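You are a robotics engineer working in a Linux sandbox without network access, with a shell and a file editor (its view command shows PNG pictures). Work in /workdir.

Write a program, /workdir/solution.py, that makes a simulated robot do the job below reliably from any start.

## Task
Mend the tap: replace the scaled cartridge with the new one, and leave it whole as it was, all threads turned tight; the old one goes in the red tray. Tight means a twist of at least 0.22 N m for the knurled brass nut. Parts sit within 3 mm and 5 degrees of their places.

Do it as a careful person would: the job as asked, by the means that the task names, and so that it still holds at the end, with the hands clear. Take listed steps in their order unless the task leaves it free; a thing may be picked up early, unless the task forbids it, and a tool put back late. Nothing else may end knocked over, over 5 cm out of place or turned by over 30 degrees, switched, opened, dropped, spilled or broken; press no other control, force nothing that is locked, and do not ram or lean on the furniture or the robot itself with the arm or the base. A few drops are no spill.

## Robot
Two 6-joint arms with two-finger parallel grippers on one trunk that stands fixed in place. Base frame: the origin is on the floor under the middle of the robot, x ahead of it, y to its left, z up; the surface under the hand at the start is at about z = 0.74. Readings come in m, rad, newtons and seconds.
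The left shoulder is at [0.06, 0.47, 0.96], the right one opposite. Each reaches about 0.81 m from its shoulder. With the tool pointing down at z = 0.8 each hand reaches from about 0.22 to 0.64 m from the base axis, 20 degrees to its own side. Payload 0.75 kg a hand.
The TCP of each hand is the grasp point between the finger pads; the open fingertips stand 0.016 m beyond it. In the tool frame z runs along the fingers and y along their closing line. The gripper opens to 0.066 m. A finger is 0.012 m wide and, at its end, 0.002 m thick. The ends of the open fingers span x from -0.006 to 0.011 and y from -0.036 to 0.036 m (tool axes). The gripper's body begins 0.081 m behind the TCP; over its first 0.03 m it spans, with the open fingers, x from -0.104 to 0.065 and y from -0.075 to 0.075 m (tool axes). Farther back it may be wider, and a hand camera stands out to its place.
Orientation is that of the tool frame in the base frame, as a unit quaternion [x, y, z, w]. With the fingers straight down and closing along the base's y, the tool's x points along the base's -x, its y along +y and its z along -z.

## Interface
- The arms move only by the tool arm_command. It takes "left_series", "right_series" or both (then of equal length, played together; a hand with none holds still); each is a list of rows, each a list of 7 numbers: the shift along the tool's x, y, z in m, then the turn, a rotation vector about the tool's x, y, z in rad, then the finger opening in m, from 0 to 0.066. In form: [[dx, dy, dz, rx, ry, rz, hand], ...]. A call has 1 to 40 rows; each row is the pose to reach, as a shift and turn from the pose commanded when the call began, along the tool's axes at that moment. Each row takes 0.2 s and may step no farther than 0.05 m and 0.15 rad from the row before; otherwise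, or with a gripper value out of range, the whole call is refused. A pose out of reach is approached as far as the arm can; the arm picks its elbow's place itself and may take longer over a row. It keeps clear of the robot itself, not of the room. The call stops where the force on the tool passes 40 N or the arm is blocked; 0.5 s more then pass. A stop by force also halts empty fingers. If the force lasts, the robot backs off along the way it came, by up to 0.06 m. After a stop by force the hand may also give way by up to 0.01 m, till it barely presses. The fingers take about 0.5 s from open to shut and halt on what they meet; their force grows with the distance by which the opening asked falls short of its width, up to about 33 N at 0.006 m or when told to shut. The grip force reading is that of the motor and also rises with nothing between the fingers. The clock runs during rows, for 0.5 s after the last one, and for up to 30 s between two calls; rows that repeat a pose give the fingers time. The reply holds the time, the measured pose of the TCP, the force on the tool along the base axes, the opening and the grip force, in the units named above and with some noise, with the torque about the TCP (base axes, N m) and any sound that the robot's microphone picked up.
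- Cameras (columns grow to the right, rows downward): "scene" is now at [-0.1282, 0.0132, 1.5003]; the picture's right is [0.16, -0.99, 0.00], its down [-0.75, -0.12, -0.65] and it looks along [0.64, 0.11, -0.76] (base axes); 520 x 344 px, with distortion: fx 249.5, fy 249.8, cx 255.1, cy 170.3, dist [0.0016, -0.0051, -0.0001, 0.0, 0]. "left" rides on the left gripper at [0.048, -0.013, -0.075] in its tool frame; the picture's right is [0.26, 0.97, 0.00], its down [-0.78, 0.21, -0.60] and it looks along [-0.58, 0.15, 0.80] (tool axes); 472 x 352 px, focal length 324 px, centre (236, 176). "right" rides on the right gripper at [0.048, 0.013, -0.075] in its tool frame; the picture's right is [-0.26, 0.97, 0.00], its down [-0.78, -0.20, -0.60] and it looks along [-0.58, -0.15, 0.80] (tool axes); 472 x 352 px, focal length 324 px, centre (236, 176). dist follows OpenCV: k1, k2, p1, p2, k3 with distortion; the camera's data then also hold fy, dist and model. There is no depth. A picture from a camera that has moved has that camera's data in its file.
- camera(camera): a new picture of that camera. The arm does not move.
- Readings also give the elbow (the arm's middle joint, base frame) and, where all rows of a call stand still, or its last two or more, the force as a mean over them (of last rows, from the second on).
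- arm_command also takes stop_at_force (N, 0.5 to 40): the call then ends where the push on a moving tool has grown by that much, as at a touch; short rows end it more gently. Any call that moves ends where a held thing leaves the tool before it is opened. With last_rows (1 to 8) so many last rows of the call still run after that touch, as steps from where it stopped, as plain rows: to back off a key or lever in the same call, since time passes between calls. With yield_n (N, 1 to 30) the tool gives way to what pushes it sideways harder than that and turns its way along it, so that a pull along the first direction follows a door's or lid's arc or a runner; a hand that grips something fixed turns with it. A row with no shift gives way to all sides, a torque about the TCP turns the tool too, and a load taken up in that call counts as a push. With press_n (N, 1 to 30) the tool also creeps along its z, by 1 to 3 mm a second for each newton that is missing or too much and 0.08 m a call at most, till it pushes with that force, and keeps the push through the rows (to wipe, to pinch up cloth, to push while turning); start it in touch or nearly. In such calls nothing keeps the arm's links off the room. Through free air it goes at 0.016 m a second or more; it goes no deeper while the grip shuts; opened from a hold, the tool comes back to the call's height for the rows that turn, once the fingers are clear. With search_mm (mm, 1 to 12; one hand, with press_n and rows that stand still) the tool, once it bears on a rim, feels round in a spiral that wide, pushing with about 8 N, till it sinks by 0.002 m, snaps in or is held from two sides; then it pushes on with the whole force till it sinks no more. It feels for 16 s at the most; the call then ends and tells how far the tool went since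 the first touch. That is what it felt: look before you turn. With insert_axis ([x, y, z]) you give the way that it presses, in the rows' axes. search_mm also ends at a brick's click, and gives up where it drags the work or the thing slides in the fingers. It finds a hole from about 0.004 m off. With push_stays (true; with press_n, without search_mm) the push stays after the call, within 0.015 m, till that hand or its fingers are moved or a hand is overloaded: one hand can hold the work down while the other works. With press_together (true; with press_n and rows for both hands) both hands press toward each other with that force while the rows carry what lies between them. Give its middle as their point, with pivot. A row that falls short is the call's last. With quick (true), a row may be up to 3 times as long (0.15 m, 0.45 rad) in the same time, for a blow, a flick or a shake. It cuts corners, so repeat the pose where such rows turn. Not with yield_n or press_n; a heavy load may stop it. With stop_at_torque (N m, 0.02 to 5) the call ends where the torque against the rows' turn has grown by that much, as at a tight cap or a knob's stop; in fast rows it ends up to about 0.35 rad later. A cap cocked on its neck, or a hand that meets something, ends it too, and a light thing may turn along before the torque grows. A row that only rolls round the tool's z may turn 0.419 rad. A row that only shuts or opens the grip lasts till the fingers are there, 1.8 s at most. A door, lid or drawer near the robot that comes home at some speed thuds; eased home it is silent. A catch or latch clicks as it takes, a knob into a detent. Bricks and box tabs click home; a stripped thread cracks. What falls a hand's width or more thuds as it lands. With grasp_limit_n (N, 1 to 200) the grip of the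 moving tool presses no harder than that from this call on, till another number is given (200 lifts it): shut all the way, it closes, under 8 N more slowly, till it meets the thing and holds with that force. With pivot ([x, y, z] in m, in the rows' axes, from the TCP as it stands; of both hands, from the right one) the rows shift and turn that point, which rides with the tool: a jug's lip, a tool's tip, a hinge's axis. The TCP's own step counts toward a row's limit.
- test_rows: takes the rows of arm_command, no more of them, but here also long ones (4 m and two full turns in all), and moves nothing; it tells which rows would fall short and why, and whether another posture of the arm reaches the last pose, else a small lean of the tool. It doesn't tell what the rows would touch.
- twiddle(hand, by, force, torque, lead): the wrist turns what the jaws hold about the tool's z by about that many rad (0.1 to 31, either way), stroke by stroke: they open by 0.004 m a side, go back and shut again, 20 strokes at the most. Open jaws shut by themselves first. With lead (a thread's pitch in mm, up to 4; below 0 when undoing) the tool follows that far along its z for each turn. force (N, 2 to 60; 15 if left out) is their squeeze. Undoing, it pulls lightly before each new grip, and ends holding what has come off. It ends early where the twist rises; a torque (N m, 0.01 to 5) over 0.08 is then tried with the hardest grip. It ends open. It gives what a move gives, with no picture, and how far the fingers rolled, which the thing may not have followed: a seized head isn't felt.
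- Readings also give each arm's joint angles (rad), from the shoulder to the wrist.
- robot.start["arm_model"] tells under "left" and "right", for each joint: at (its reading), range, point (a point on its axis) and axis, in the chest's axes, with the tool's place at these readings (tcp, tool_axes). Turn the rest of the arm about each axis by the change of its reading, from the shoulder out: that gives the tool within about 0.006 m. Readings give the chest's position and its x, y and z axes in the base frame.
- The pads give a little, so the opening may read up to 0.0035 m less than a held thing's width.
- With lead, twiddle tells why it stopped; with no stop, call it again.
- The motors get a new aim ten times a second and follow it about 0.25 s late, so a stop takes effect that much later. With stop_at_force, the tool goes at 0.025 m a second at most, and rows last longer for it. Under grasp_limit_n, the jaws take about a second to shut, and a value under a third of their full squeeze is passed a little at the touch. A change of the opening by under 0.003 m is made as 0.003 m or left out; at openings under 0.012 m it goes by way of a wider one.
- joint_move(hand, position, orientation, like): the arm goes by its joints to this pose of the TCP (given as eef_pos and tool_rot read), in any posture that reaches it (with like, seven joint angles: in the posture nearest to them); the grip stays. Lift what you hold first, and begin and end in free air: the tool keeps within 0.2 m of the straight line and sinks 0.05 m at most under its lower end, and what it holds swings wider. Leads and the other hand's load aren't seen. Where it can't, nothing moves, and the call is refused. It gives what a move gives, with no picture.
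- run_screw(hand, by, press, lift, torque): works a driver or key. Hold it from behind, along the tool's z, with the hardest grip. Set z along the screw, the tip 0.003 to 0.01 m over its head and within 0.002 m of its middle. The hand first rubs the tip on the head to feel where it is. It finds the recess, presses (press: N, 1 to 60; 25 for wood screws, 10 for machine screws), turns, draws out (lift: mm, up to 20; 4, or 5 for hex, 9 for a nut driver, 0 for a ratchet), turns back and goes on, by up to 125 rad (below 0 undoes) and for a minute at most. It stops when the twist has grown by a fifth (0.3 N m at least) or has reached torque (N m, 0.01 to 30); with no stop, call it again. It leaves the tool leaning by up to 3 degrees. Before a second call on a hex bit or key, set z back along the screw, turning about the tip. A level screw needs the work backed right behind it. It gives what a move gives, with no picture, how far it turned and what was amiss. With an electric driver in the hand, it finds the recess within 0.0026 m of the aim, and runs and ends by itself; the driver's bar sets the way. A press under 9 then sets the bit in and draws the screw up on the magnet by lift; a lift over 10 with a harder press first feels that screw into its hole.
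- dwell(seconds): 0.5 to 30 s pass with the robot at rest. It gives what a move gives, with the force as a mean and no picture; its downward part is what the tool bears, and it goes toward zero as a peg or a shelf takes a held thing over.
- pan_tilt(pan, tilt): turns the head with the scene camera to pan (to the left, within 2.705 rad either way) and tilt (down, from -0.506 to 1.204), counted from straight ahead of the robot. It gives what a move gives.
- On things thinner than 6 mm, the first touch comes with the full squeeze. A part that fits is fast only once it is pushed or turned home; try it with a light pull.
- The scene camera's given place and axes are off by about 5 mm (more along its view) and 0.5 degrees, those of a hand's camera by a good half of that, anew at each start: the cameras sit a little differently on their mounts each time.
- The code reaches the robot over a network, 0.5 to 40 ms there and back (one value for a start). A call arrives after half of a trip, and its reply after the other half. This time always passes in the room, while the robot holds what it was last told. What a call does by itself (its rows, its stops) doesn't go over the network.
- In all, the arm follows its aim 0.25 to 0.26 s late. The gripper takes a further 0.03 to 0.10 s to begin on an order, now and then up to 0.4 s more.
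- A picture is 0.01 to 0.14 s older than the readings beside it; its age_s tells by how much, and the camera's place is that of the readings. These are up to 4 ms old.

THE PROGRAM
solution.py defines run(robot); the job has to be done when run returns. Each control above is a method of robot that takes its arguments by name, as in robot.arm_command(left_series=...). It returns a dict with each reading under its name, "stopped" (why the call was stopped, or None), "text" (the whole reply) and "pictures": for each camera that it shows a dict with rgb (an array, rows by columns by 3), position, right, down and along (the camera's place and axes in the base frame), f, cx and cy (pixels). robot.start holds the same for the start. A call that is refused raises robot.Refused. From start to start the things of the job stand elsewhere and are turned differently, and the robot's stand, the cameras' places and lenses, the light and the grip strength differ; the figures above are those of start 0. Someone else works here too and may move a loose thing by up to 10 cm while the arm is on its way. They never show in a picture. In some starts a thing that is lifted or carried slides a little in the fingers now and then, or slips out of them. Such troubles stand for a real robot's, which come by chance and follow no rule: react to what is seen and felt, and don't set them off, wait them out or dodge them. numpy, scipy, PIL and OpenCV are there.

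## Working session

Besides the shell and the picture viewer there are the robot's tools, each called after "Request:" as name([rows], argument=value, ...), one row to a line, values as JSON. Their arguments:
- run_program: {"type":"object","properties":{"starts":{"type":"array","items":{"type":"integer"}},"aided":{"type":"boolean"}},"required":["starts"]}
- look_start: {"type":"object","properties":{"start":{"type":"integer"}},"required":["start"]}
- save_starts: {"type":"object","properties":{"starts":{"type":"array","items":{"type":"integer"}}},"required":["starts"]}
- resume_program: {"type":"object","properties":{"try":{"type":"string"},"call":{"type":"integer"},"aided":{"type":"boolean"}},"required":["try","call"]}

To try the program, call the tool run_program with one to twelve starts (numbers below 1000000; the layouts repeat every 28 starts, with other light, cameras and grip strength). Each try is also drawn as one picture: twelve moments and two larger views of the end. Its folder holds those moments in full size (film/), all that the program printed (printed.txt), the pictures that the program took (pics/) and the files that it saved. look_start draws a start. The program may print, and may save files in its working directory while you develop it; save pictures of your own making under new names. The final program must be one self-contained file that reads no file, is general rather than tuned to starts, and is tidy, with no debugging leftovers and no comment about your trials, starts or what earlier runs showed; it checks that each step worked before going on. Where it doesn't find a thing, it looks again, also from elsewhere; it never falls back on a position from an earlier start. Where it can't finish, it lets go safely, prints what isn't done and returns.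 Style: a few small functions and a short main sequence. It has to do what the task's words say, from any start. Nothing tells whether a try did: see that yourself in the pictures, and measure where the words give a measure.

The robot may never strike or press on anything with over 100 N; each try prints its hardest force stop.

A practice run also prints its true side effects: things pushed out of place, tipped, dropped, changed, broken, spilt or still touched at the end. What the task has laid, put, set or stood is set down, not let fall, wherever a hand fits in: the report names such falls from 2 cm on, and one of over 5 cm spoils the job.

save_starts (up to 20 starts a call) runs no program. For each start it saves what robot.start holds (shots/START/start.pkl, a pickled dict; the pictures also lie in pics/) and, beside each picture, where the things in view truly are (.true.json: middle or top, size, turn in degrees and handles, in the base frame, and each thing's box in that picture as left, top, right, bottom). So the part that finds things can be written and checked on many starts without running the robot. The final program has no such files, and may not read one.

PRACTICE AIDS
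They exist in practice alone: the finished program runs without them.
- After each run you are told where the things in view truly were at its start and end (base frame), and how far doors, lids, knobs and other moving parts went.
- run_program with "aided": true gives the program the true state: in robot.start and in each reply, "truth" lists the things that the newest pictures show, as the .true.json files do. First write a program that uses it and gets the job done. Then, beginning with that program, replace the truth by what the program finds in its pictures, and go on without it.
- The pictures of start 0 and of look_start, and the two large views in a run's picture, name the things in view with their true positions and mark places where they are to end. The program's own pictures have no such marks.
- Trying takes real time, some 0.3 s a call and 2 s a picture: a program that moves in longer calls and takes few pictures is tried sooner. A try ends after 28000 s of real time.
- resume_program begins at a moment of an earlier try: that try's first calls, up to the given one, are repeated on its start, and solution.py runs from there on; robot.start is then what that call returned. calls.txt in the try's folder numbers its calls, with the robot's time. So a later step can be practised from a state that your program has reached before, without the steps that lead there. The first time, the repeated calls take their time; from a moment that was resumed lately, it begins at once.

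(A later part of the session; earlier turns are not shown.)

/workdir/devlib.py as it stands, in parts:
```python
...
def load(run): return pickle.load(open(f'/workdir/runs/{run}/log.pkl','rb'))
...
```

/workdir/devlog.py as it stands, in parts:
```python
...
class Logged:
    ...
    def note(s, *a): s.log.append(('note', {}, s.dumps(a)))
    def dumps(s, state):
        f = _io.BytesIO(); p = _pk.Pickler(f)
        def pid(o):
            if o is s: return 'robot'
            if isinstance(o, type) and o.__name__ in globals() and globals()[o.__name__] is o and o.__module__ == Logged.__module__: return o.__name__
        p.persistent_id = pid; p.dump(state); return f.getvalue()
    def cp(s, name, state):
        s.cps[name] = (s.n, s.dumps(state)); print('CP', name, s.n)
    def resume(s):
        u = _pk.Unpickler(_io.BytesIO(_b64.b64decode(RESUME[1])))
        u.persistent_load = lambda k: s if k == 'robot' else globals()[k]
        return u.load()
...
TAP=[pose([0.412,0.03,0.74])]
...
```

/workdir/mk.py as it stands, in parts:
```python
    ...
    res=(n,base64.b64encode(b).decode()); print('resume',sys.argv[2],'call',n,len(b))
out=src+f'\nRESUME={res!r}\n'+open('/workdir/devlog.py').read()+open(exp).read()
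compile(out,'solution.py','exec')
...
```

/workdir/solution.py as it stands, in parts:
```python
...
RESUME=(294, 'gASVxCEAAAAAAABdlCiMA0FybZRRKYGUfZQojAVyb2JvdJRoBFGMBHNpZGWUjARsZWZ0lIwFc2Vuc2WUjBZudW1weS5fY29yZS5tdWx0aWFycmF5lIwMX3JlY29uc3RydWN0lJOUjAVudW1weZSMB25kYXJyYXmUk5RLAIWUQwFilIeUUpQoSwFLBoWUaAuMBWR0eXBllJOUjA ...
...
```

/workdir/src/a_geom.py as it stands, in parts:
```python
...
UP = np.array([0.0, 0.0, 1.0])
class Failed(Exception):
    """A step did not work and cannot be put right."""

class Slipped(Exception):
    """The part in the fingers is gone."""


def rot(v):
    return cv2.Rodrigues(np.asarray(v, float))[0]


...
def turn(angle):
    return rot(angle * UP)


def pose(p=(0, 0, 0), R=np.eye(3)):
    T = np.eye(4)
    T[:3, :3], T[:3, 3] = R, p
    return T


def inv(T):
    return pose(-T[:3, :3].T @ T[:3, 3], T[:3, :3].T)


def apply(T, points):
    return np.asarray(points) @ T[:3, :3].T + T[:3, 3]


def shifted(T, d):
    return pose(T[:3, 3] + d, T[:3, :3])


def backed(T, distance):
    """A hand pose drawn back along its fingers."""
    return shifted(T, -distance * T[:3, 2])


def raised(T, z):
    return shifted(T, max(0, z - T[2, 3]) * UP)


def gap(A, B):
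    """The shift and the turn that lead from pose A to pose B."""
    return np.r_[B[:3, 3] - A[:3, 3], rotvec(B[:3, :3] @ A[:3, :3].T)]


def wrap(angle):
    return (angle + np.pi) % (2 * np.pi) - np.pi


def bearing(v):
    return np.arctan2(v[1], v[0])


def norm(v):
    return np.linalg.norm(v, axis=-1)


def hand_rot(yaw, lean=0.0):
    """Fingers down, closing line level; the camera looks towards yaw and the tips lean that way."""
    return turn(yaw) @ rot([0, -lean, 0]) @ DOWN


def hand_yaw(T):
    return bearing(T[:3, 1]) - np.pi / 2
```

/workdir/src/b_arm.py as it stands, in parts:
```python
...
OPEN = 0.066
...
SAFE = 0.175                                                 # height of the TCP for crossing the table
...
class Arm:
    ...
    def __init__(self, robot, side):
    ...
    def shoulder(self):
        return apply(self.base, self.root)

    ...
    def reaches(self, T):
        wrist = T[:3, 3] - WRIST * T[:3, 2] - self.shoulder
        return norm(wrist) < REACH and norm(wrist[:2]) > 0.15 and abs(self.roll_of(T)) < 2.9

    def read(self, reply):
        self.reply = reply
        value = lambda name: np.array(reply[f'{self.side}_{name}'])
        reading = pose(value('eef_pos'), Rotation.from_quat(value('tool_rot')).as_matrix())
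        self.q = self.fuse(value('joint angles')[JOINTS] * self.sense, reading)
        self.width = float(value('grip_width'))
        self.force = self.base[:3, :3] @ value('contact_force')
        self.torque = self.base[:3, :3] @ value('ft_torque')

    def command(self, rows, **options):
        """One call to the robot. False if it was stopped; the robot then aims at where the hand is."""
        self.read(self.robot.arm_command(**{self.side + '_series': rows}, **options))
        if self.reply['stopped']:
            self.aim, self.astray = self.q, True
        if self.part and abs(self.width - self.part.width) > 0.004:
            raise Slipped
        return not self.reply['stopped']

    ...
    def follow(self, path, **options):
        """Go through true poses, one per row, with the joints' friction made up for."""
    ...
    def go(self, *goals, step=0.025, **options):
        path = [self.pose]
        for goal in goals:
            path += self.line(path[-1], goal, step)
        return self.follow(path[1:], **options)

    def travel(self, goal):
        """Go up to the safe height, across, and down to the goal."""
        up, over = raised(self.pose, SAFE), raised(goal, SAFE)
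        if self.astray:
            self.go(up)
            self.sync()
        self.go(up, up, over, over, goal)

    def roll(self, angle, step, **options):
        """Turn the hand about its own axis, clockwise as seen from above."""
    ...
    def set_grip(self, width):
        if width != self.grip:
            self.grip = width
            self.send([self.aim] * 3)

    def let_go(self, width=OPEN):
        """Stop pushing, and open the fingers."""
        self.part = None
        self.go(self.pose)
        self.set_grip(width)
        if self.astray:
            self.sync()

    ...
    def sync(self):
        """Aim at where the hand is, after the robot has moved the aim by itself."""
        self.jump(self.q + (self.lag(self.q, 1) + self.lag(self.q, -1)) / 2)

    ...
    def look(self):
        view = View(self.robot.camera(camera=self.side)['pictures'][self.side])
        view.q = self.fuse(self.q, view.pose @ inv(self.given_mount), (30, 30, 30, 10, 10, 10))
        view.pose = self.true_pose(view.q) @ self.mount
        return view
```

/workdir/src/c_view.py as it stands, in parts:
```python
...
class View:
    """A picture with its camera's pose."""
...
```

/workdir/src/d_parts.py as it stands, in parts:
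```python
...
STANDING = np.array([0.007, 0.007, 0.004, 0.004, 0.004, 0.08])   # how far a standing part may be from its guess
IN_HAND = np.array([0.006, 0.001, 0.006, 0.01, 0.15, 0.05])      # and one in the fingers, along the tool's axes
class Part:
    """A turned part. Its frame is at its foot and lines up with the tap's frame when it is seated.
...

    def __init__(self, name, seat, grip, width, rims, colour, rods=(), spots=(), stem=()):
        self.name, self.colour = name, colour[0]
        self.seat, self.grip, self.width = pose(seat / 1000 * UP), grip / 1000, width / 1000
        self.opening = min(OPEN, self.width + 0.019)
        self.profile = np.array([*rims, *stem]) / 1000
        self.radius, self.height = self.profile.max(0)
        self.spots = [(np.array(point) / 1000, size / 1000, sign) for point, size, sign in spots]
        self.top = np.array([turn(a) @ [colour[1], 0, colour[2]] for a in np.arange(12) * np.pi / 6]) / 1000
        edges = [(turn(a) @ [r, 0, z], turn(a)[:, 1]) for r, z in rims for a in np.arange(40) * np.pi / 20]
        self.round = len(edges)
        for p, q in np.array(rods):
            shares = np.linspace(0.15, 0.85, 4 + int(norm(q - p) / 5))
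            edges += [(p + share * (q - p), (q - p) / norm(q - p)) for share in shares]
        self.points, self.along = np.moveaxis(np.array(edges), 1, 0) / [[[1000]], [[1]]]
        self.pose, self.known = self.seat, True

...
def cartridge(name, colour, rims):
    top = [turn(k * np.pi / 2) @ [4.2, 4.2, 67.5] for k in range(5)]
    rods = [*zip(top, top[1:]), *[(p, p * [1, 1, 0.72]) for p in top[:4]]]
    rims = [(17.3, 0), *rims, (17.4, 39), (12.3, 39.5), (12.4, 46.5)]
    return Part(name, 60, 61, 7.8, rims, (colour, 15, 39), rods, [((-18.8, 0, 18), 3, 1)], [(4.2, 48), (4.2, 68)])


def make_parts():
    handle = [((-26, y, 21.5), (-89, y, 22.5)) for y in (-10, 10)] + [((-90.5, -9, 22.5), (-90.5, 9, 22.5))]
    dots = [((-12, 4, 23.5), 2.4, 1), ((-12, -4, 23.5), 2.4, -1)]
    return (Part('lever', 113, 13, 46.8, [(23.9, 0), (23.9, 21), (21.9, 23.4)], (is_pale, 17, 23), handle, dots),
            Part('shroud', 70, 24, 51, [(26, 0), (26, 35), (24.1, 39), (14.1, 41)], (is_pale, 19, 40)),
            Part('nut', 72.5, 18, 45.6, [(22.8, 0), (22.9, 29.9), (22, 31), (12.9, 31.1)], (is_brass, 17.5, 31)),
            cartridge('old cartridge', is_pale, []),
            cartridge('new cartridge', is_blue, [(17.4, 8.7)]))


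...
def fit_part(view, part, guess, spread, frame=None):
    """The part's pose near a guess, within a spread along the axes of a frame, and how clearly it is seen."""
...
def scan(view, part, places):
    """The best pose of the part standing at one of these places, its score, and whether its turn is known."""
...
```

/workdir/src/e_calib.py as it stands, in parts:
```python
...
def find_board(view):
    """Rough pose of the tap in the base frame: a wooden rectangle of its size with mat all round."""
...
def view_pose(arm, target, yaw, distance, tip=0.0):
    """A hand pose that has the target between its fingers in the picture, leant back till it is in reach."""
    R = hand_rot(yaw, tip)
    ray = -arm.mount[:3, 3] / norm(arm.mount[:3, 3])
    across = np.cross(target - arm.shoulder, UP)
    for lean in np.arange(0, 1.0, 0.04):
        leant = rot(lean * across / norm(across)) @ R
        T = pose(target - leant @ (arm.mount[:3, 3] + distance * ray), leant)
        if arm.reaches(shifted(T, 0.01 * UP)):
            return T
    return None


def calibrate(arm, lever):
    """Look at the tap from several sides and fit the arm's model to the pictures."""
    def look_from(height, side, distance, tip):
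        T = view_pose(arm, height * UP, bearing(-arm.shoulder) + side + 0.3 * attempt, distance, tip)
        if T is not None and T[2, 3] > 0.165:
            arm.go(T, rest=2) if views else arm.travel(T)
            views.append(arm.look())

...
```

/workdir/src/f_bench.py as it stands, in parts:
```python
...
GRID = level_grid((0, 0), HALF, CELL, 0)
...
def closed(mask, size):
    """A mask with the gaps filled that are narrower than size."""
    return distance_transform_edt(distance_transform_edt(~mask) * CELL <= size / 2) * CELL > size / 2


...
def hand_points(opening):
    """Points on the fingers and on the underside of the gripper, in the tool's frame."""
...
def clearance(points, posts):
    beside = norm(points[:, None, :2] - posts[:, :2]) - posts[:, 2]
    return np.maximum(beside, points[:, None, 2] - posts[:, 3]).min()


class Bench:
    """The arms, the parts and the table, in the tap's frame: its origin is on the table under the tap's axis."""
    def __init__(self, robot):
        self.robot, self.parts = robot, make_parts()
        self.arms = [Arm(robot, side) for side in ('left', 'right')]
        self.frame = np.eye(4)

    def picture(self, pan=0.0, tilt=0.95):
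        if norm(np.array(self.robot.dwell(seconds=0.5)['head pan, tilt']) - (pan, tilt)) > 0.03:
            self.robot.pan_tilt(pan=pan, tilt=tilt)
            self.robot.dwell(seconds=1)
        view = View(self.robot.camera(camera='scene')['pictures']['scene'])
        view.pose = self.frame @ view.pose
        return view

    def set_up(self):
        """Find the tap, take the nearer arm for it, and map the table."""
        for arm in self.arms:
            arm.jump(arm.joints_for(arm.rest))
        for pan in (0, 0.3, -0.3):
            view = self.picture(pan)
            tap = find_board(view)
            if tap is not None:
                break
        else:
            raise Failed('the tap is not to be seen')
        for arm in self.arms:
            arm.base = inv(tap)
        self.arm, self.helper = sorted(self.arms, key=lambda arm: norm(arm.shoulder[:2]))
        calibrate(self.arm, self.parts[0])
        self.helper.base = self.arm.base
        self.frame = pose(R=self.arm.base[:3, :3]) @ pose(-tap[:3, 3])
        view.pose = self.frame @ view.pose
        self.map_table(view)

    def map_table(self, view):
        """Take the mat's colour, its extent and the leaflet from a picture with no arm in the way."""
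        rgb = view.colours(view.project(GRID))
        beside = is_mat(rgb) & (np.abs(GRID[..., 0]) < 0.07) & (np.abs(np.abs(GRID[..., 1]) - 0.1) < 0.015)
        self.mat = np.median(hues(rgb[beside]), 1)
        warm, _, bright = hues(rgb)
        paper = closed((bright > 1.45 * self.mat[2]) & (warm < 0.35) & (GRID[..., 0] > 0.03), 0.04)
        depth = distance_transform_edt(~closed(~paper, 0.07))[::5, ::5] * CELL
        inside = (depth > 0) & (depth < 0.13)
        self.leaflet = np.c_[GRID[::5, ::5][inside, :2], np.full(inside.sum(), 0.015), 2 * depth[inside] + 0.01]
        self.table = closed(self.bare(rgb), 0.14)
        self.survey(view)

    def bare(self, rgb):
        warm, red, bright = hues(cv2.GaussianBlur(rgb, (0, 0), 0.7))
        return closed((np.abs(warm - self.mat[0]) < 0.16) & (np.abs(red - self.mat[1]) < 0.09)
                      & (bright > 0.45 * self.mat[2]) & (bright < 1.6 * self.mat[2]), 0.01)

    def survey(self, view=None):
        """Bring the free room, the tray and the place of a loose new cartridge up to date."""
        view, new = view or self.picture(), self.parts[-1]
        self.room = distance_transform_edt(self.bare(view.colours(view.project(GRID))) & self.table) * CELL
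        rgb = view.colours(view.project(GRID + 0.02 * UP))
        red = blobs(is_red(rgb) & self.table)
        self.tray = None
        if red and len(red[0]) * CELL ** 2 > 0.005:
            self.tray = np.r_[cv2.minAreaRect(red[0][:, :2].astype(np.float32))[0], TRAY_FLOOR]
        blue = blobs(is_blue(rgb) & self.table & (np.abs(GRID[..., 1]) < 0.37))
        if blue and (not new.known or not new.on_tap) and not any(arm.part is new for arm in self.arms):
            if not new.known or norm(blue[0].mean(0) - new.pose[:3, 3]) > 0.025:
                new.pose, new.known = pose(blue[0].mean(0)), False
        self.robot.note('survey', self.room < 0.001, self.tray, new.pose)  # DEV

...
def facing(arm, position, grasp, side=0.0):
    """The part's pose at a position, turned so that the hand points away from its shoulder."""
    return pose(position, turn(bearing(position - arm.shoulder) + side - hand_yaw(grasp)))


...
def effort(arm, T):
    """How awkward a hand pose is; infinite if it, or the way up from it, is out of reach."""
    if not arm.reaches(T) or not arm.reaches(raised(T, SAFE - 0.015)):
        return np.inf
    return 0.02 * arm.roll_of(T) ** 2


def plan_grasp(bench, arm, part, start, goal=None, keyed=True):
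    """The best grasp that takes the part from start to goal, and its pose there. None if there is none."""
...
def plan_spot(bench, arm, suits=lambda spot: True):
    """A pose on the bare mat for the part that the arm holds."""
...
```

View /workdir/runs/021_start0/film.png

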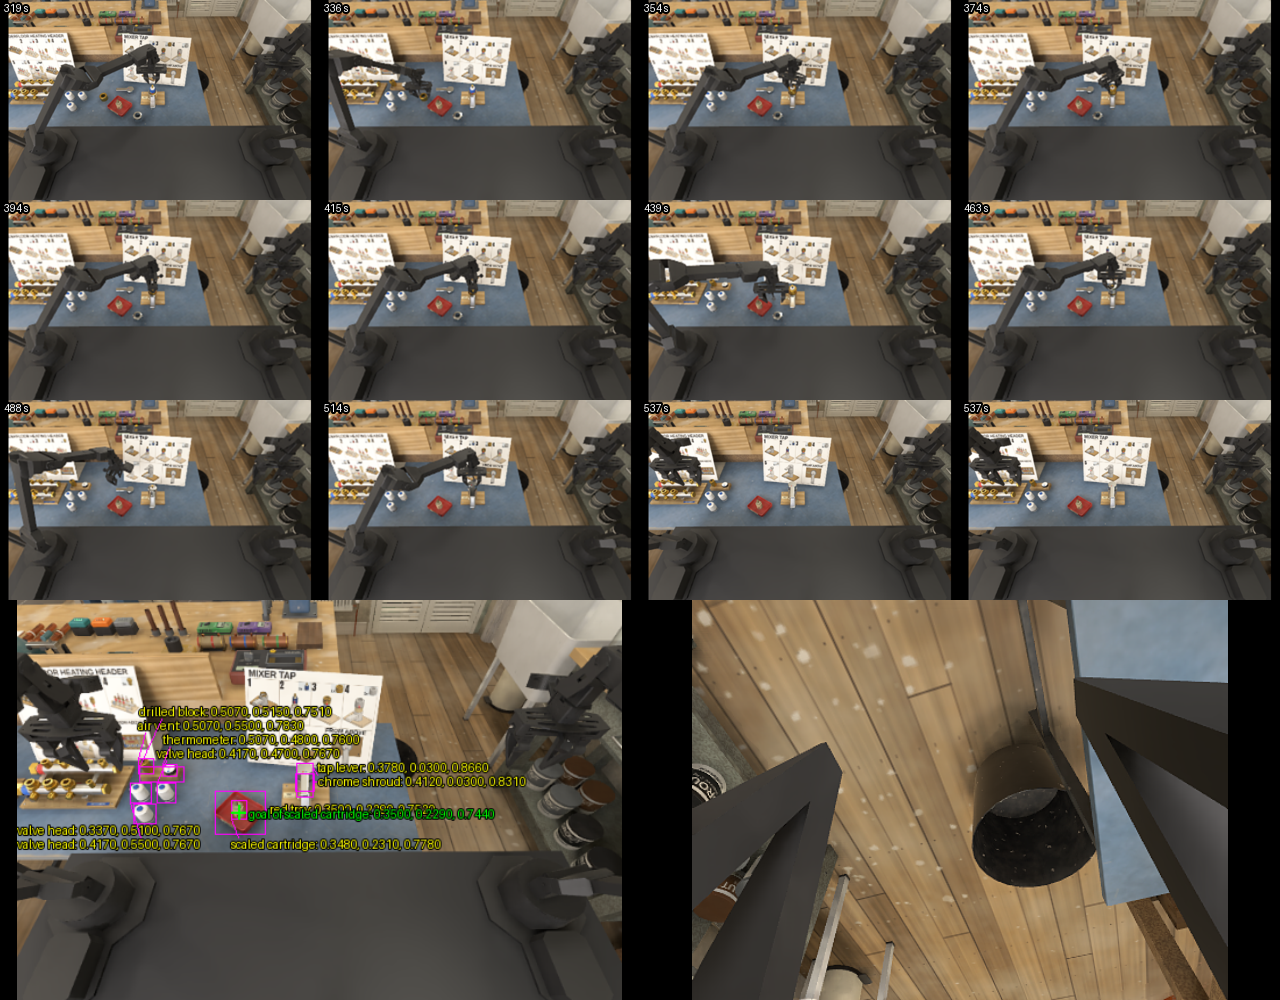

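```bash
cd /workdir; python3 - <<'E'
import re
def sub(f,a,b,n=1):
    s=open(f).read(); assert a in s,(f,a); open(f,'w').write(s.replace(a,b) if n==0 else s.replace(a,b,n))
sub('src/a_geom.py','''class Slipped(Exception):
    """The part in the fingers is gone."""''','''class Lost(Exception):
    """A part is not where it was thought to be, on the table or in the fingers."""''')
sub('src/a_geom.py','''def gap(A, B):''','''def upright(T):
    return pose(T[:3, 3], turn(bearing(T[:3, 0])))


def gap(A, B):''')
sub('src/b_arm.py','raise Slipped','raise Lost')
sub('src/b_arm.py','''    def read(self, reply):''','''    def leant(self, T, pivot=None):
        """The pose, leant back about the TCP or a given point until it is in reach."""
        pivot = T[:3, 3] if pivot is None else pivot
        across = np.cross(pivot - self.shoulder, UP)
        for lean in np.arange(0, 1, 0.02):
            option = pose(pivot, rot(lean * across / norm(across))) @ shifted(T, -pivot)
            if self.reaches(option):
                return option
        return T

    def read(self, reply):''')
sub('src/b_arm.py','''        up, over = raised(self.pose, SAFE), raised(goal, SAFE)
        if self.astray:
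            self.go(up)
            self.sync()
        self.go(up, up, over, over, goal)
''','''        up, over = (self.leant(raised(T, SAFE)) for T in (self.pose, goal))
        if self.astray:
            self.go(up)
            self.sync()
        self.go(up, up, over, over, goal)
''')
sub('src/e_calib.py','''    R = hand_rot(yaw, tip)
    ray = -arm.mount[:3, 3] / norm(arm.mount[:3, 3])
    across = np.cross(target - arm.shoulder, UP)
    for lean in np.arange(0, 1.0, 0.04):
        leant = rot(lean * across / norm(across)) @ R
        T = pose(target - leant @ (arm.mount[:3, 3] + distance * ray), leant)
        if arm.reaches(shifted(T, 0.01 * UP)):
            return T
    return None
''','''    R, camera = hand_rot(yaw, tip), arm.mount[:3, 3]
    return arm.leant(pose(target + R @ camera * (distance / norm(camera) - 1), R), target)
''')
sub('src/e_calib.py','if T is not None and T[2, 3] > 0.165:','if arm.reaches(T) and T[2, 3] > 0.165:')
sub('src/f_bench.py','''        self.frame = np.eye(4)
''','''        self.frame = np.eye(4)
        self.parts[-1].pose, self.parts[-1].known = pose([-0.1, 0, 0]), False
''')
sub('src/f_bench.py','''        self.table = closed(self.bare(rgb), 0.14)
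        self.survey(view)
''','''        self.table = closed(self.bare(rgb), 0.14)
        self.survey(view)
        self.first_room = self.room

    def take_arm(self, arm):
        """Let one arm work, with the other out of its way."""
        if arm is not self.arm:
            self.arm.travel(self.arm.rest)
            self.arm = arm
        if not arm.calibrated:
            calibrate(arm, self.parts[0])
        return arm
''')
sub('src/f_bench.py','''        self.arm, self.helper = sorted(self.arms, key=lambda arm: norm(arm.shoulder[:2]))
        calibrate(self.arm, self.parts[0])
        self.helper.base = self.arm.base
''','''        self.main, self.helper = sorted(self.arms, key=lambda arm: norm(arm.shoulder[:2]))
        self.arm = self.main
        calibrate(self.main, self.parts[0])
        self.helper.base = self.main.base
''')
sub('src/f_bench.py','''        if blue and (not new.known or not new.on_tap) and not any(arm.part is new for arm in self.arms):''','''        if blue and not (new.known and new.on_tap) and self.arm.part is not new:''')
E
cat > src/g_skills.py <<'E'
# ---------------------------------------------------------------- finding, taking and placing a part

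STAND_OFF = 0.045                                          # the hand looks at a part from this far back
CLEAR = 0.3                                                # score of a part that is clearly seen


def see(arm, part):
    """Correct the pose of a standing part by a picture from where the hand is. False if it is not there."""
    view = arm.look()
    T, score = fit_part(view, part, part.pose, STANDING)
    arm.robot.seen('see', arm, part, view, part.pose, T, score)  # DEV
    if score > CLEAR:
        part.pose = upright(T)
    return score > CLEAR


def see_in_hand(arm):
    """Correct the pose of the part in the fingers by a picture."""
    view, hand, part = arm.look(), arm.pose, arm.part
    frame = pose(hand[:3, 3], hand_rot(hand_yaw(hand)))
    fits = [fit_part(view, part, hand @ arm.hold, IN_HAND * share, frame) for share in (0.15, 1, 2.5)]
    for T, score in fits: arm.robot.seen('hand', arm, part, view, hand @ arm.hold, T, score)  # DEV
    T, score = fits[np.argmax([score - 0.05 * k for k, (_, score) in enumerate(fits)])]
    if score > CLEAR:
        arm.hold = inv(hand) @ T


def arm_for(bench, position):
    """The main arm, unless the place is far from it and nearer to the other one."""
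    main, helper = (norm((position - arm.shoulder)[:2]) for arm in (bench.main, bench.helper))
    return bench.take_arm(bench.helper if main > max(0.585, helper) and norm(position[:2]) > 0.01 else bench.main)


def search(bench, part, target):
    """Look for a part near a place, from several sides."""
    arm, posts = arm_for(bench, target), bench.posts(part)
    places = GRID[bench.table & (norm(GRID[..., :2] - target[:2]) < 0.16)]
    places = places[(norm(places[:, None, :2] - posts[:, :2]) - posts[:, 2]).min(1) > 0.01]
    arm.set_grip(OPEN)
    for side in (0, 2.0, -2.0, 1.0, -1.0):
        T = view_pose(arm, target + 0.02 * UP, bearing(target - arm.shoulder) + side, 0.28)
        if arm.reaches(T) and clearance(apply(T, hand_points(OPEN)), posts) > 0.015:
            arm.travel(T)
            view = arm.look()
            T, score, sure = scan(view, part, places)
            arm.robot.seen(f'scan {sure}', arm, part, view, part.pose, T, score)  # DEV
            if score > CLEAR and sure:
                part.pose, part.known = upright(T), True
                return


def find(bench, part):
    """Make sure that the part's pose is known, and return the arm to take it with."""
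    if not part.known:
        bench.survey()
        search(bench, part, part.pose[:3, 3] * [1, 1, 0])
    if not part.known:
        raise Lost
    return arm_for(bench, part.pose[:3, 3])


def take(arm, part, grasp):
    """Go down on the part, looking on the way, and shut the fingers on it."""
    arm.set_grip(part.opening)
    arm.travel(arm.leant(backed(part.pose @ grasp, STAND_OFF)))
    if not see(arm, part) or not arm.go(part.pose @ grasp, step=0.005, stop_at_force=20):
        raise Lost
    st(arm, 'at', part.pose @ grasp)  # DEV
    if see(arm, part) and norm(gap(arm.pose, part.pose @ grasp)[:3]) > 0.003:
        arm.go(part.pose @ grasp)
        st(arm, 'again', part.pose @ grasp)  # DEV
    arm.set_grip(0)
    st(arm, 'shut', part.pose @ grasp)  # DEV
    if abs(arm.width - part.width) > 0.003:
        raise Lost
    arm.part, arm.hold = part, inv(arm.pose) @ part.pose
    arm.hold[1, 3] = 0


def lift(arm):
    """Draw the part straight up, slowly at first."""
    start = arm.pose
    arm.go(raised(start, min(SAFE, start[2, 3] + 0.045)), step=0.003)
    st(arm, 'lift')  # DEV
    arm.go(raised(start, SAFE), step=0.012)


def lower(arm, goal, force):
    """Lower the held part onto a pose till it snaps in or bears with this force; how far above it it stays."""
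    T = goal @ inv(arm.hold)
    height = arm.pose[2, 3] - T[2, 3]
    while height > -0.035:
        before = arm.pose[2, 3]
        height -= 0.008 if height > 0.016 else 0.003
        arm.follow([shifted(T, height * UP)])
        st(arm, f'  lower {height * 1000:.0f}', T)  # DEV
        above, stalled = arm.pose[2, 3] - T[2, 3], before - arm.pose[2, 3] < 0.001
        if arm.heard('snap') or arm.force[2] > (force if above < 0.01 else min(force, 12)) + (0 if stalled else 6):
            break
    return above


def leave(arm, part):
    """Open the fingers, draw back and look. False if the part is not standing where it was let go."""
    arm.let_go(part.opening)
    arm.go(arm.leant(backed(arm.pose, STAND_OFF)), step=0.012)
    part.known = see(arm, part)
    arm.travel(arm.leant(raised(arm.pose, SAFE)))
    return part.known


def set_down(arm, goal):
    """Stand the held part on the table or in the tray."""
    part = arm.part
    arm.travel(raised(goal @ inv(arm.hold), SAFE))
    see_in_hand(arm)
    arm.go(shifted(goal @ inv(arm.hold), 0.022 * UP), step=0.015)
    if lower(arm, goal, 8) > 0.01:
        lift(arm)
        return False
    part.pose = upright(arm.pose @ arm.hold)
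    leave(arm, part)
    return True


def put_aside(bench, arm, suits=lambda spot: True):
    for _ in range(3):
        bench.survey()
        if set_down(arm, plan_spot(bench, arm, suits)):
            return
    raise Failed(f'the {arm.part.name} cannot be set down')


def pick_up(bench, arm, part, goal=None, keyed=True):
    """Lift the part with a grasp that also serves at the goal if there is one; returns the pose to put it in."""
    grasp, end = plan_grasp(bench, arm, part, part.pose, goal, keyed) or plan_grasp(bench, arm, part, part.pose) or (None, None)
    if grasp is None:
        raise Failed(f'the {part.name} is out of reach')
    take(arm, part, grasp)
    lift(arm)
    return end


# ---------------------------------------------------------------- the steps of the job

def take_off(bench, part):
    """Lift a part off the tap and stand it on the mat."""
    arm = find(bench, part)
    if part.on_tap:
        pick_up(bench, arm, part)
        put_aside(bench, arm, lambda spot: plan_grasp(bench, arm, part, spot, part.seat, part.keyed))
    return part.known and not part.on_tap


def discard(bench, part):
    """Stand the old cartridge in the red tray."""
    def tray():
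        for pan in (0, 0.3, -0.3):
            bench.survey(bench.picture(pan))
            if bench.tray is not None:
                inward = (arm.shoulder - bench.tray)[:2]
                return bench.tray + np.r_[inward / norm(inward) * np.clip(norm(inward) - 0.68, 0, 0.015), 0]
        raise Failed('the red tray is not to be seen')

    arm = find(bench, part)
    target = tray()
    if norm(part.pose[:2, 3] - bench.tray[:2]) < 0.035:
        return True
    pick_up(bench, arm, part, pose(target), False)
    for _ in range(3):
        goal = facing(arm, target, inv(arm.hold))
        if effort(arm, goal @ inv(arm.hold)) == np.inf:
            break
        arm.travel(raised(goal @ inv(arm.hold), SAFE))
        target = tray()
        if norm(target - goal[:3, 3]) < 0.012 and set_down(arm, goal):
            return False
    put_aside(bench, arm, lambda spot: norm((spot[:3, 3] - bench.helper.shoulder)[:2]) < 0.58)
    return False


def put_on(bench, part):
    """Put a part in its place on the tap."""
    arm = find(bench, part)
    end = pick_up(bench, arm, part, part.seat if arm is bench.main else None, part.keyed)
    if end is None:
        put_aside(bench, arm, lambda spot: norm((spot[:3, 3] - bench.main.shoulder)[:2]) < 0.55
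                  and plan_grasp(bench, bench.main, part, spot, part.seat, part.keyed))
        return False
    arm.travel(raised(end @ inv(arm.hold), SAFE))
    see_in_hand(arm)
    arm.go(raised(end @ inv(arm.hold), SAFE - 0.012), step=0.006)
    above = lower(arm, end, part.push)
    if above > 0.008:
        lift(arm)
        put_aside(bench, arm)
        return False
    part.pose = upright(arm.pose @ arm.hold)
    return leave(arm, part)


STROKE = 2.6                                               # the wrist rolls this far to either side


def grip_nut(arm, nut, side):
    """Take the nut with the hand upright and the wrist at one end of its stroke."""
    G = pose((nut.grip + 0.006) * UP, hand_rot(bearing(-arm.shoulder) + side * STROKE))
    take(arm, nut, pose(R=nut.pose[:3, :3].T) @ G)
    return arm.pose


def regrip(arm, nut, side):
    arm.part = None
    arm.set_grip(nut.opening)
    arm.roll(-side * STROKE - arm.aim[5] + 0, 0.3)
    arm.set_grip(0)
    if abs(arm.width - nut.width) > 0.003:
        raise Lost
    arm.part = nut


def unscrew(bench, nut):
    """Turn the nut until a light pull lifts it."""
    arm = find(bench, nut)
    grip_nut(arm, nut, -1)
    for stroke in range(8):
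        arm.roll(-0.3, 0.05)
        st(arm, 'break')  # DEV
        arm.roll(0.3 - 2 * STROKE, 0.2)
        st(arm, 'stroke')  # DEV
        if stroke >= 3:
            held = arm.pose
            arm.go(shifted(held, 0.012 * UP), step=0.004)
            st(arm, 'pull', held)  # DEV
            free = arm.pose[2, 3] - held[2, 3] > 0.006
            arm.go(shifted(held, -0.002 * UP), step=0.004)
            st(arm, 'back', held)  # DEV
            if free:
                nut.pose = shifted(nut.pose, 0.0045 * UP)
                return leave(arm, nut)
        regrip(arm, nut, -1)
    raise Failed('the nut does not come off')


def tighten(bench, nut):
    """Screw the nut down, pressing lightly, and tighten it in small steps."""
    arm = find(bench, nut)
    held = grip_nut(arm, nut, 1)
    for stroke in range(8):
        arm.follow([pose(held[:3, 3] - (0.005 + 0.0012 * stroke) * UP, hand_rot(hand_yaw(arm.pose)))])
        st(arm, 'press', held)  # DEV
        free = arm.roll(2 * STROKE, 0.1 if stroke < 2 else 0.06, stop_at_torque=0.22)
        st(arm, 'stroke', held)  # DEV
        if not free:
            break
        regrip(arm, nut, 1)
    for _ in range(25):
        arm.roll(0.012, 0.1)
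        st(arm, 'tight', held)  # DEV
        if arm.torque[2] > 0.42:
            break
    twist = arm.torque[2]
    arm.part = None
    arm.set_grip(nut.opening)
    nut.pose = nut.seat
    return leave(arm, nut) and twist > 0.3


def persist(bench, step, part):
    """Do a step until it has checked out, looking for the part anew whenever it is lost."""
    for _ in range(6):
        print('STEP', step.__name__, part.name)  # DEV
        try:
            if step(bench, part):
                return
        except Lost:
            arm = bench.arm
            st(arm, 'LOST')  # DEV
            bench.robot.cp(f'lost{bench.robot.n}', bench)  # DEV
            if arm.part:
                part.pose = upright(arm.pose @ arm.hold)
            part.known = False
            arm.let_go(part.opening)
            arm.travel(arm.leant(raised(arm.pose, SAFE)))
            raise Failed('lost')  # DEV
    raise Failed(f'it went wrong each time')


def steps_of(bench):
    lever, shroud, nut, old, new = bench.parts
    return [(take_off, lever), (take_off, shroud), (unscrew, nut), (take_off, nut), (discard, old),
            (put_on, new), (put_on, nut), (tighten, nut), (put_on, shroud), (put_on, lever)]
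E
python3 - <<'E'
def sub(f,a,b,n=1):
    s=open(f).read(); assert a in s,(f,a); open(f,'w').write(s.replace(a,b) if n==0 else s.replace(a,b,n))
import os; os.chdir('/workdir')
sub('src/b_arm.py','''    def command(self, rows, **options):''','''    def heard(self, sound):
        return any(sound in line for line in self.reply['text'].splitlines() if 'heard' in line)

    def command(self, rows, **options):''')
sub('src/d_parts.py','def __init__(self, name, seat, grip, width, rims,','def __init__(self, name, seat, grip, width, push, rims,')
sub('src/d_parts.py','self.name, self.colour = name, colour[0]','self.name, self.push, self.colour, self.keyed = name, push, colour[0], bool(spots)')
sub('src/d_parts.py','Part(name, 60, 61, 7.8, rims','Part(name, 60, 61, 7.8, 20, rims')
sub('src/d_parts.py',"Part('lever', 113, 13, 46.8, [","Part('lever', 113, 13, 46.8, 24, [")
sub('src/d_parts.py',"Part('shroud', 70, 24, 51, [","Part('shroud', 70, 24, 51, 24, [")
sub('src/d_parts.py',"Part('nut', 72.5, 18, 45.6, [","Part('nut', 72.5, 18, 45.6, 10, [")
sub('devlog.py',"if isinstance(o, type) and o.__name__","if isinstance(o, (type, type(st))) and o.__name__")
sub('devlog.py','''    def dumps(s, state):''','''    def seen(s, tag, arm, part, view, guess, T, score):
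        tru = true_part(s, part)
        v = copy.copy(view); v.rgb = v.rgb.astype(np.uint8)
        s.note('seen', tag, arm.side, part.name, v, arm.pose, arm.width, guess, T, score, tru)
        if T is None: print('   SEEN', tag, part.name, 'nothing', s.n); return
        o = f'   SEEN {tag} {part.name} {score:.2f} p{(T[:3,3]*1000).round(1)} yaw{np.degrees(bearing(T[:3,0])):.1f} tilt{np.degrees(T[:2,2]).round(1)} moved{((T-guess)[:3,3]*1000).round(1)}'
        if tru is not None: o += f' TRUTHERR{((T[:3,3]-tru[0][:3,3])*1000).round(1)} {np.degrees(wrap(bearing(T[:3,0])-bearing(tru[0][:3,0]))):.0f} truetilt {tru[1]}'
        print(o, 'call', s.n)
    def dumps(s, state):''')
s=open('devlog.py').read()
s=s[:s.index('TAP=[')]+'''TAP=[None]
NAMES={'lever':('tap lever',(-0.034,0,0.0125)),'shroud':('chrome shroud',(0,0,0.0205)),'nut':('knurled brass nut',(0,0,0.0155)),'old cartridge':('scaled cartridge',(-0.0015,0,0.034)),'new cartridge':('new cartridge',(-0.0015,0,0.034))}
def true_part(robot,part):
    th=[r['truth'] for n,kw,r in robot.log if n!='note' and 'truth' in r]
    if not th: return None
    if TAP[0] is None:
        for T in th:
            d={t['name']:t for t in T if 'centre' in t}
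            if 'chrome shroud' in d and 'tap lever' in d:
                TAP[0]=pose([*d['chrome shroud']['centre'][:2],0.74],turn(np.radians(d['tap lever']['yaw']+90))); break
    name,off=NAMES[part.name]
    t=[t for t in th[-1] if t['name']==name and 'centre' in t]
    if not t or TAP[0] is None: return None
    return inv(TAP[0])@pose(t[0]['centre'],turn(np.radians(t[0]['yaw']+90)))@pose(-np.array(off)),t[0]['tilt']
'''
open('devlog.py','w').write(s)
E
cat > exp3.py <<'E'
def main(robot):
    if RESUME[0]:
        bench=robot.resume(); TAP[0]=bench.TAP
    else:
        bench=Bench(robot); bench.set_up(); bench.k=0
        true_part(robot,bench.parts[0]); bench.TAP=TAP[0]
    try:
        for k,(step,part) in enumerate(steps_of(bench)):
            if k<bench.k: continue
            bench.k=k; robot.cp(f's{k}',bench)
            persist(bench,step,part)
        print('ALL DONE')
    except Failed as e:
        print('FAILED',e)
    bench.arm.travel(bench.arm.rest)
    bench.picture()
E
python3 mk.py exp3.py; cat > t20.py <<'E'
from devlib import *
import time
st=pickle.load(open('shots/0/start.pkl','rb'))
class R(Fake):
    def note(s,*a): pass
b=Bench(R(st))
v=View(st['pictures']['scene']); tap=find_board(v)
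for a in b.arms: a.base=inv(tap)
b.arm=b.main=b.arms[0]; b.helper=b.arms[1]
v.pose=inv(tap)@v.pose; b.map_table(v); print(b.tray,b.parts[-1].pose[:3,3])
a=b.arm
for p in b.parts[:4]:
    t=time.time(); g,e=plan_grasp(b,a,p,p.pose); a.part,a.hold=p,inv(g)
    s=plan_spot(b,a,lambda spot: plan_grasp(b,a,p,spot,p.seat,p.keyed)); p.pose=s
    print(p.name,np.degrees(hand_yaw(g)),g[:3,2],s[:3,3],np.degrees(bearing(s[:3,0])),time.time()-t)
E
OMP_NUM_THREADS=1 python3 t20.py
```

```text
[-0.0675  0.1967  0.004 ] [-0.1357 -0.0338  0.    ]
lever 0.0 [ 0.  0. -1.] [0.096 0.264 0.   ] -142.41960694952766 0.30945706367492676
shroud 0.0 [ 0.  0. -1.] [0.024 0.324 0.   ] -17.962804514672758 0.3788750171661377
nut 0.0 [ 0.  0. -1.] [0.144 0.372 0.   ] -42.85173809417183 0.5308663845062256
old cartridge 0.0 [ 0.  0. -1.] [0.072 0.144 0.   ] -109.93645549483438 0.10517549514770508
```

Request:
run_program(starts=[0], aided=true)

```text
start 0: the program ran to its end; ended at 341 s after 204 calls; force stops 0; side effects: none; picture: runs/023_start0/film.png
truly, at the start (base frame, m): new cartridge middle [0.29, -0.004, 0.774], turned 75.0 degrees; chrome shroud middle [0.412, 0.03, 0.831], turned -90.0 degrees; tap lever middle [0.378, 0.03, 0.866], turned -90.0 degrees; red tray top [0.349, 0.229, 0.744], turned -123.0 degrees; red tray middle [0.349, 0.229, 0.752], turned -123.0 degrees; leaflet middle [0.634, 0.014, 0.873], turned -97.0 degrees
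truly, at the end (base frame, m): new cartridge middle [0.411, 0.029, 0.834], turned -90.0 degrees; knurled brass nut middle [0.318, 0.336, 0.756], turned 2.0 degrees; chrome shroud middle [0.439, 0.353, 0.761], turned -107.0 degrees; tap lever middle [0.536, 0.314, 0.752], turned 129.0 degrees; scaled cartridge middle [0.348, 0.227, 0.778], turned -129.0 degrees; red tray top [0.349, 0.229, 0.744], turned -123.0 degrees; valve head middle [0.337, 0.51, 0.767], turned -90.0 degrees; valve head middle [0.417, 0.47, 0.767], turned -90.0 degrees; valve head middle [0.417, 0.55, 0.767], turned -90.0 degrees; air vent middle [0.507, 0.55, 0.783], turned -90.0 degrees; thermometer middle [0.507, 0.48, 0.76], turned -90.0 degrees; red tray middle [0.349, 0.229, 0.752], turned -123.0 degrees; drilled block middle [0.507, 0.515, 0.751], turned -90.0 degrees
truly, parts that move: element tester range dial turns from 0 (shut) to 150 (open) degrees: 0 at the start, 0 to 0 on the way, 0 at the end
  0.7 105.6] yaw-1.3 tilt[ 0.7 -0.4] moved[-0.4  0.4 -0.6] TRUTHERR[-0.6  0.8 -1.4] -0 truetilt 1 call 178
   SEEN hand new cartridge 0.61 p[ -2.1   0.7 105.4] yaw-1.2 tilt[ 0.8 -0.4] moved[-0.4  0.4 -0.8] TRUTHERR[-0.6  0.7 -1.6] -0 truetilt 1 call 178
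  lower 26 t310.6 p[ -0.4   1.1 156.5] tilt[0.3 0.1] yaw-89.6 F[ 2.7 -2.5  4.3] M[ 0.2   0.18 -0.03] w7.8 ff33.1 err[-0.5  0.  27.4] [ 0.  -0.1  0.1]
  lower 18 t311.6 p[ -1.1   1.3 148.5] tilt[0.3 0.1] yaw-89.7 F[ 2.3 -3.5  4.5] M[0.21 0.21 0.02] w7.8 ff32.6 err[-1.2  0.2 19.4] [ 0.1 -0.1 -0. ]
  lower 10 t312.7 p[ -0.1   1.2 142.9] tilt[ 0.3 -0.2] yaw-89.6 F[-0.5  1.   5.7] M[0.21 0.02 0.02] w7.8 ff33.2 err[-0.2  0.1 13.8] [-0.3 -0.1  0.1]
  lower 7 t313.6 p[  0.    1.2 141.5] tilt[ 0.4 -0.2] yaw-89.7 F[-2.   2.5  5.9] M[ 0.13  0.24 -0.01] w7.8 ff33.7 err[-0.1  0.1 12.4] [-0.3 -0.2  0. ]
  lower 4 t314.5 p[  0.3   1.  139.6] tilt[ 0.4 -0.2] yaw-89.7 F[ 0.2 -1.7  7.9] M[ 0.21  0.37 -0.03] w7.8 ff33.1 err[ 0.2 -0.  10.5] [-0.3 -0.3  0. ]
  lower 1 t315.4 p[  0.2   0.9 135.8] tilt[ 0.4 -0.2] yaw-89.8 F[ 1.9 -2.5  7.6] M[0.22 0.3  0.  ] w7.8 ff32.7 err[ 0.1 -0.2  6.7] [-0.3 -0.3 -0.1]
  lower -2 t316.3 p[ -0.    0.7 132.7] tilt[ 0.4 -0.3] yaw-89.8 F[ 2.1 -1.9  8.5] M[ 0.4   0.21 -0.01] w7.8 ff32.6 err[-0.1 -0.3  3.6] [-0.4 -0.2 -0.1]
  lower -5 t317.2 p[  0.3   0.7 129.5] tilt[ 0.5 -0.2] yaw-89.5 F[ 1.2 -1.5  7.5] M[ 0.23  0.31 -0.03] w7.8 ff32.7 err[ 0.2 -0.4  0.4] [-0.3 -0.3  0.2]
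  lower -8 t318.1 p[  0.5   0.5 127.9] tilt[ 0.5 -0.4] yaw-89.5 F[ 3.1 -4.6 12.4] M[ 0.4   0.24 -0.05] w7.8 ff33.0 err[ 0.4 -0.6 -1.2] [-0.5 -0.4  0.2]
  lower -11 t319.0 p[  0.6   0.4 127.9] tilt[ 0.5 -0.6] yaw-89.6 F[ 0.3  0.2 16.9] M[0.13 0.15 0.  ] w7.8 ff33.2 err[ 0.5 -0.7 -1.2] [-0.7 -0.4  0.1]
  lower -14 t319.9 p[  0.6   0.4 127.9] tilt[ 0.5 -0.6] yaw-89.7 F[ 4.2 -5.5 19.1] M[ 0.36  0.37 -0.06] w7.8 ff33.2 err[ 0.5 -0.7 -1.2] [-0.6 -0.4 -0. ]
  lower -17 t320.9 p[  0.6   0.3 127.8] tilt[ 0.6 -0.7] yaw-89.7 F[ 3.  -4.1 22.6] M[ 0.4   0.46 -0.03] w7.8 ff32.9 err[ 0.5 -0.8 -1.3] [-0.7 -0.5 -0. ]
   SEEN see new cartridge 0.84 p[ 0.5 -0.1 59.7] yaw1.3 tilt[-0.   0.1] moved[-0.6  1.6  1. ] TRUTHERR[ 0.   0.9 -0.3] 1 truetilt 0 call 195
CP s6 196
STEP put_on nut
   SEEN see nut 0.02 p[-63.1 359.1   0.8] yaw-14.9 tilt[0. 0.] moved[-4.8 -0.1  0.7] TRUTHERR[30.9 53.1  0.3] -107 truetilt 0 call 199
LOST t333.5 p[-57.  359.2  71.3] tilt[ 0.3 -0.1] yaw-14.9 F[ 1.3 -1.2  6.1] M[ 0.07  0.26 -0.02] w65.0 ff0.1
CP lost199 199
FAILED lost
```

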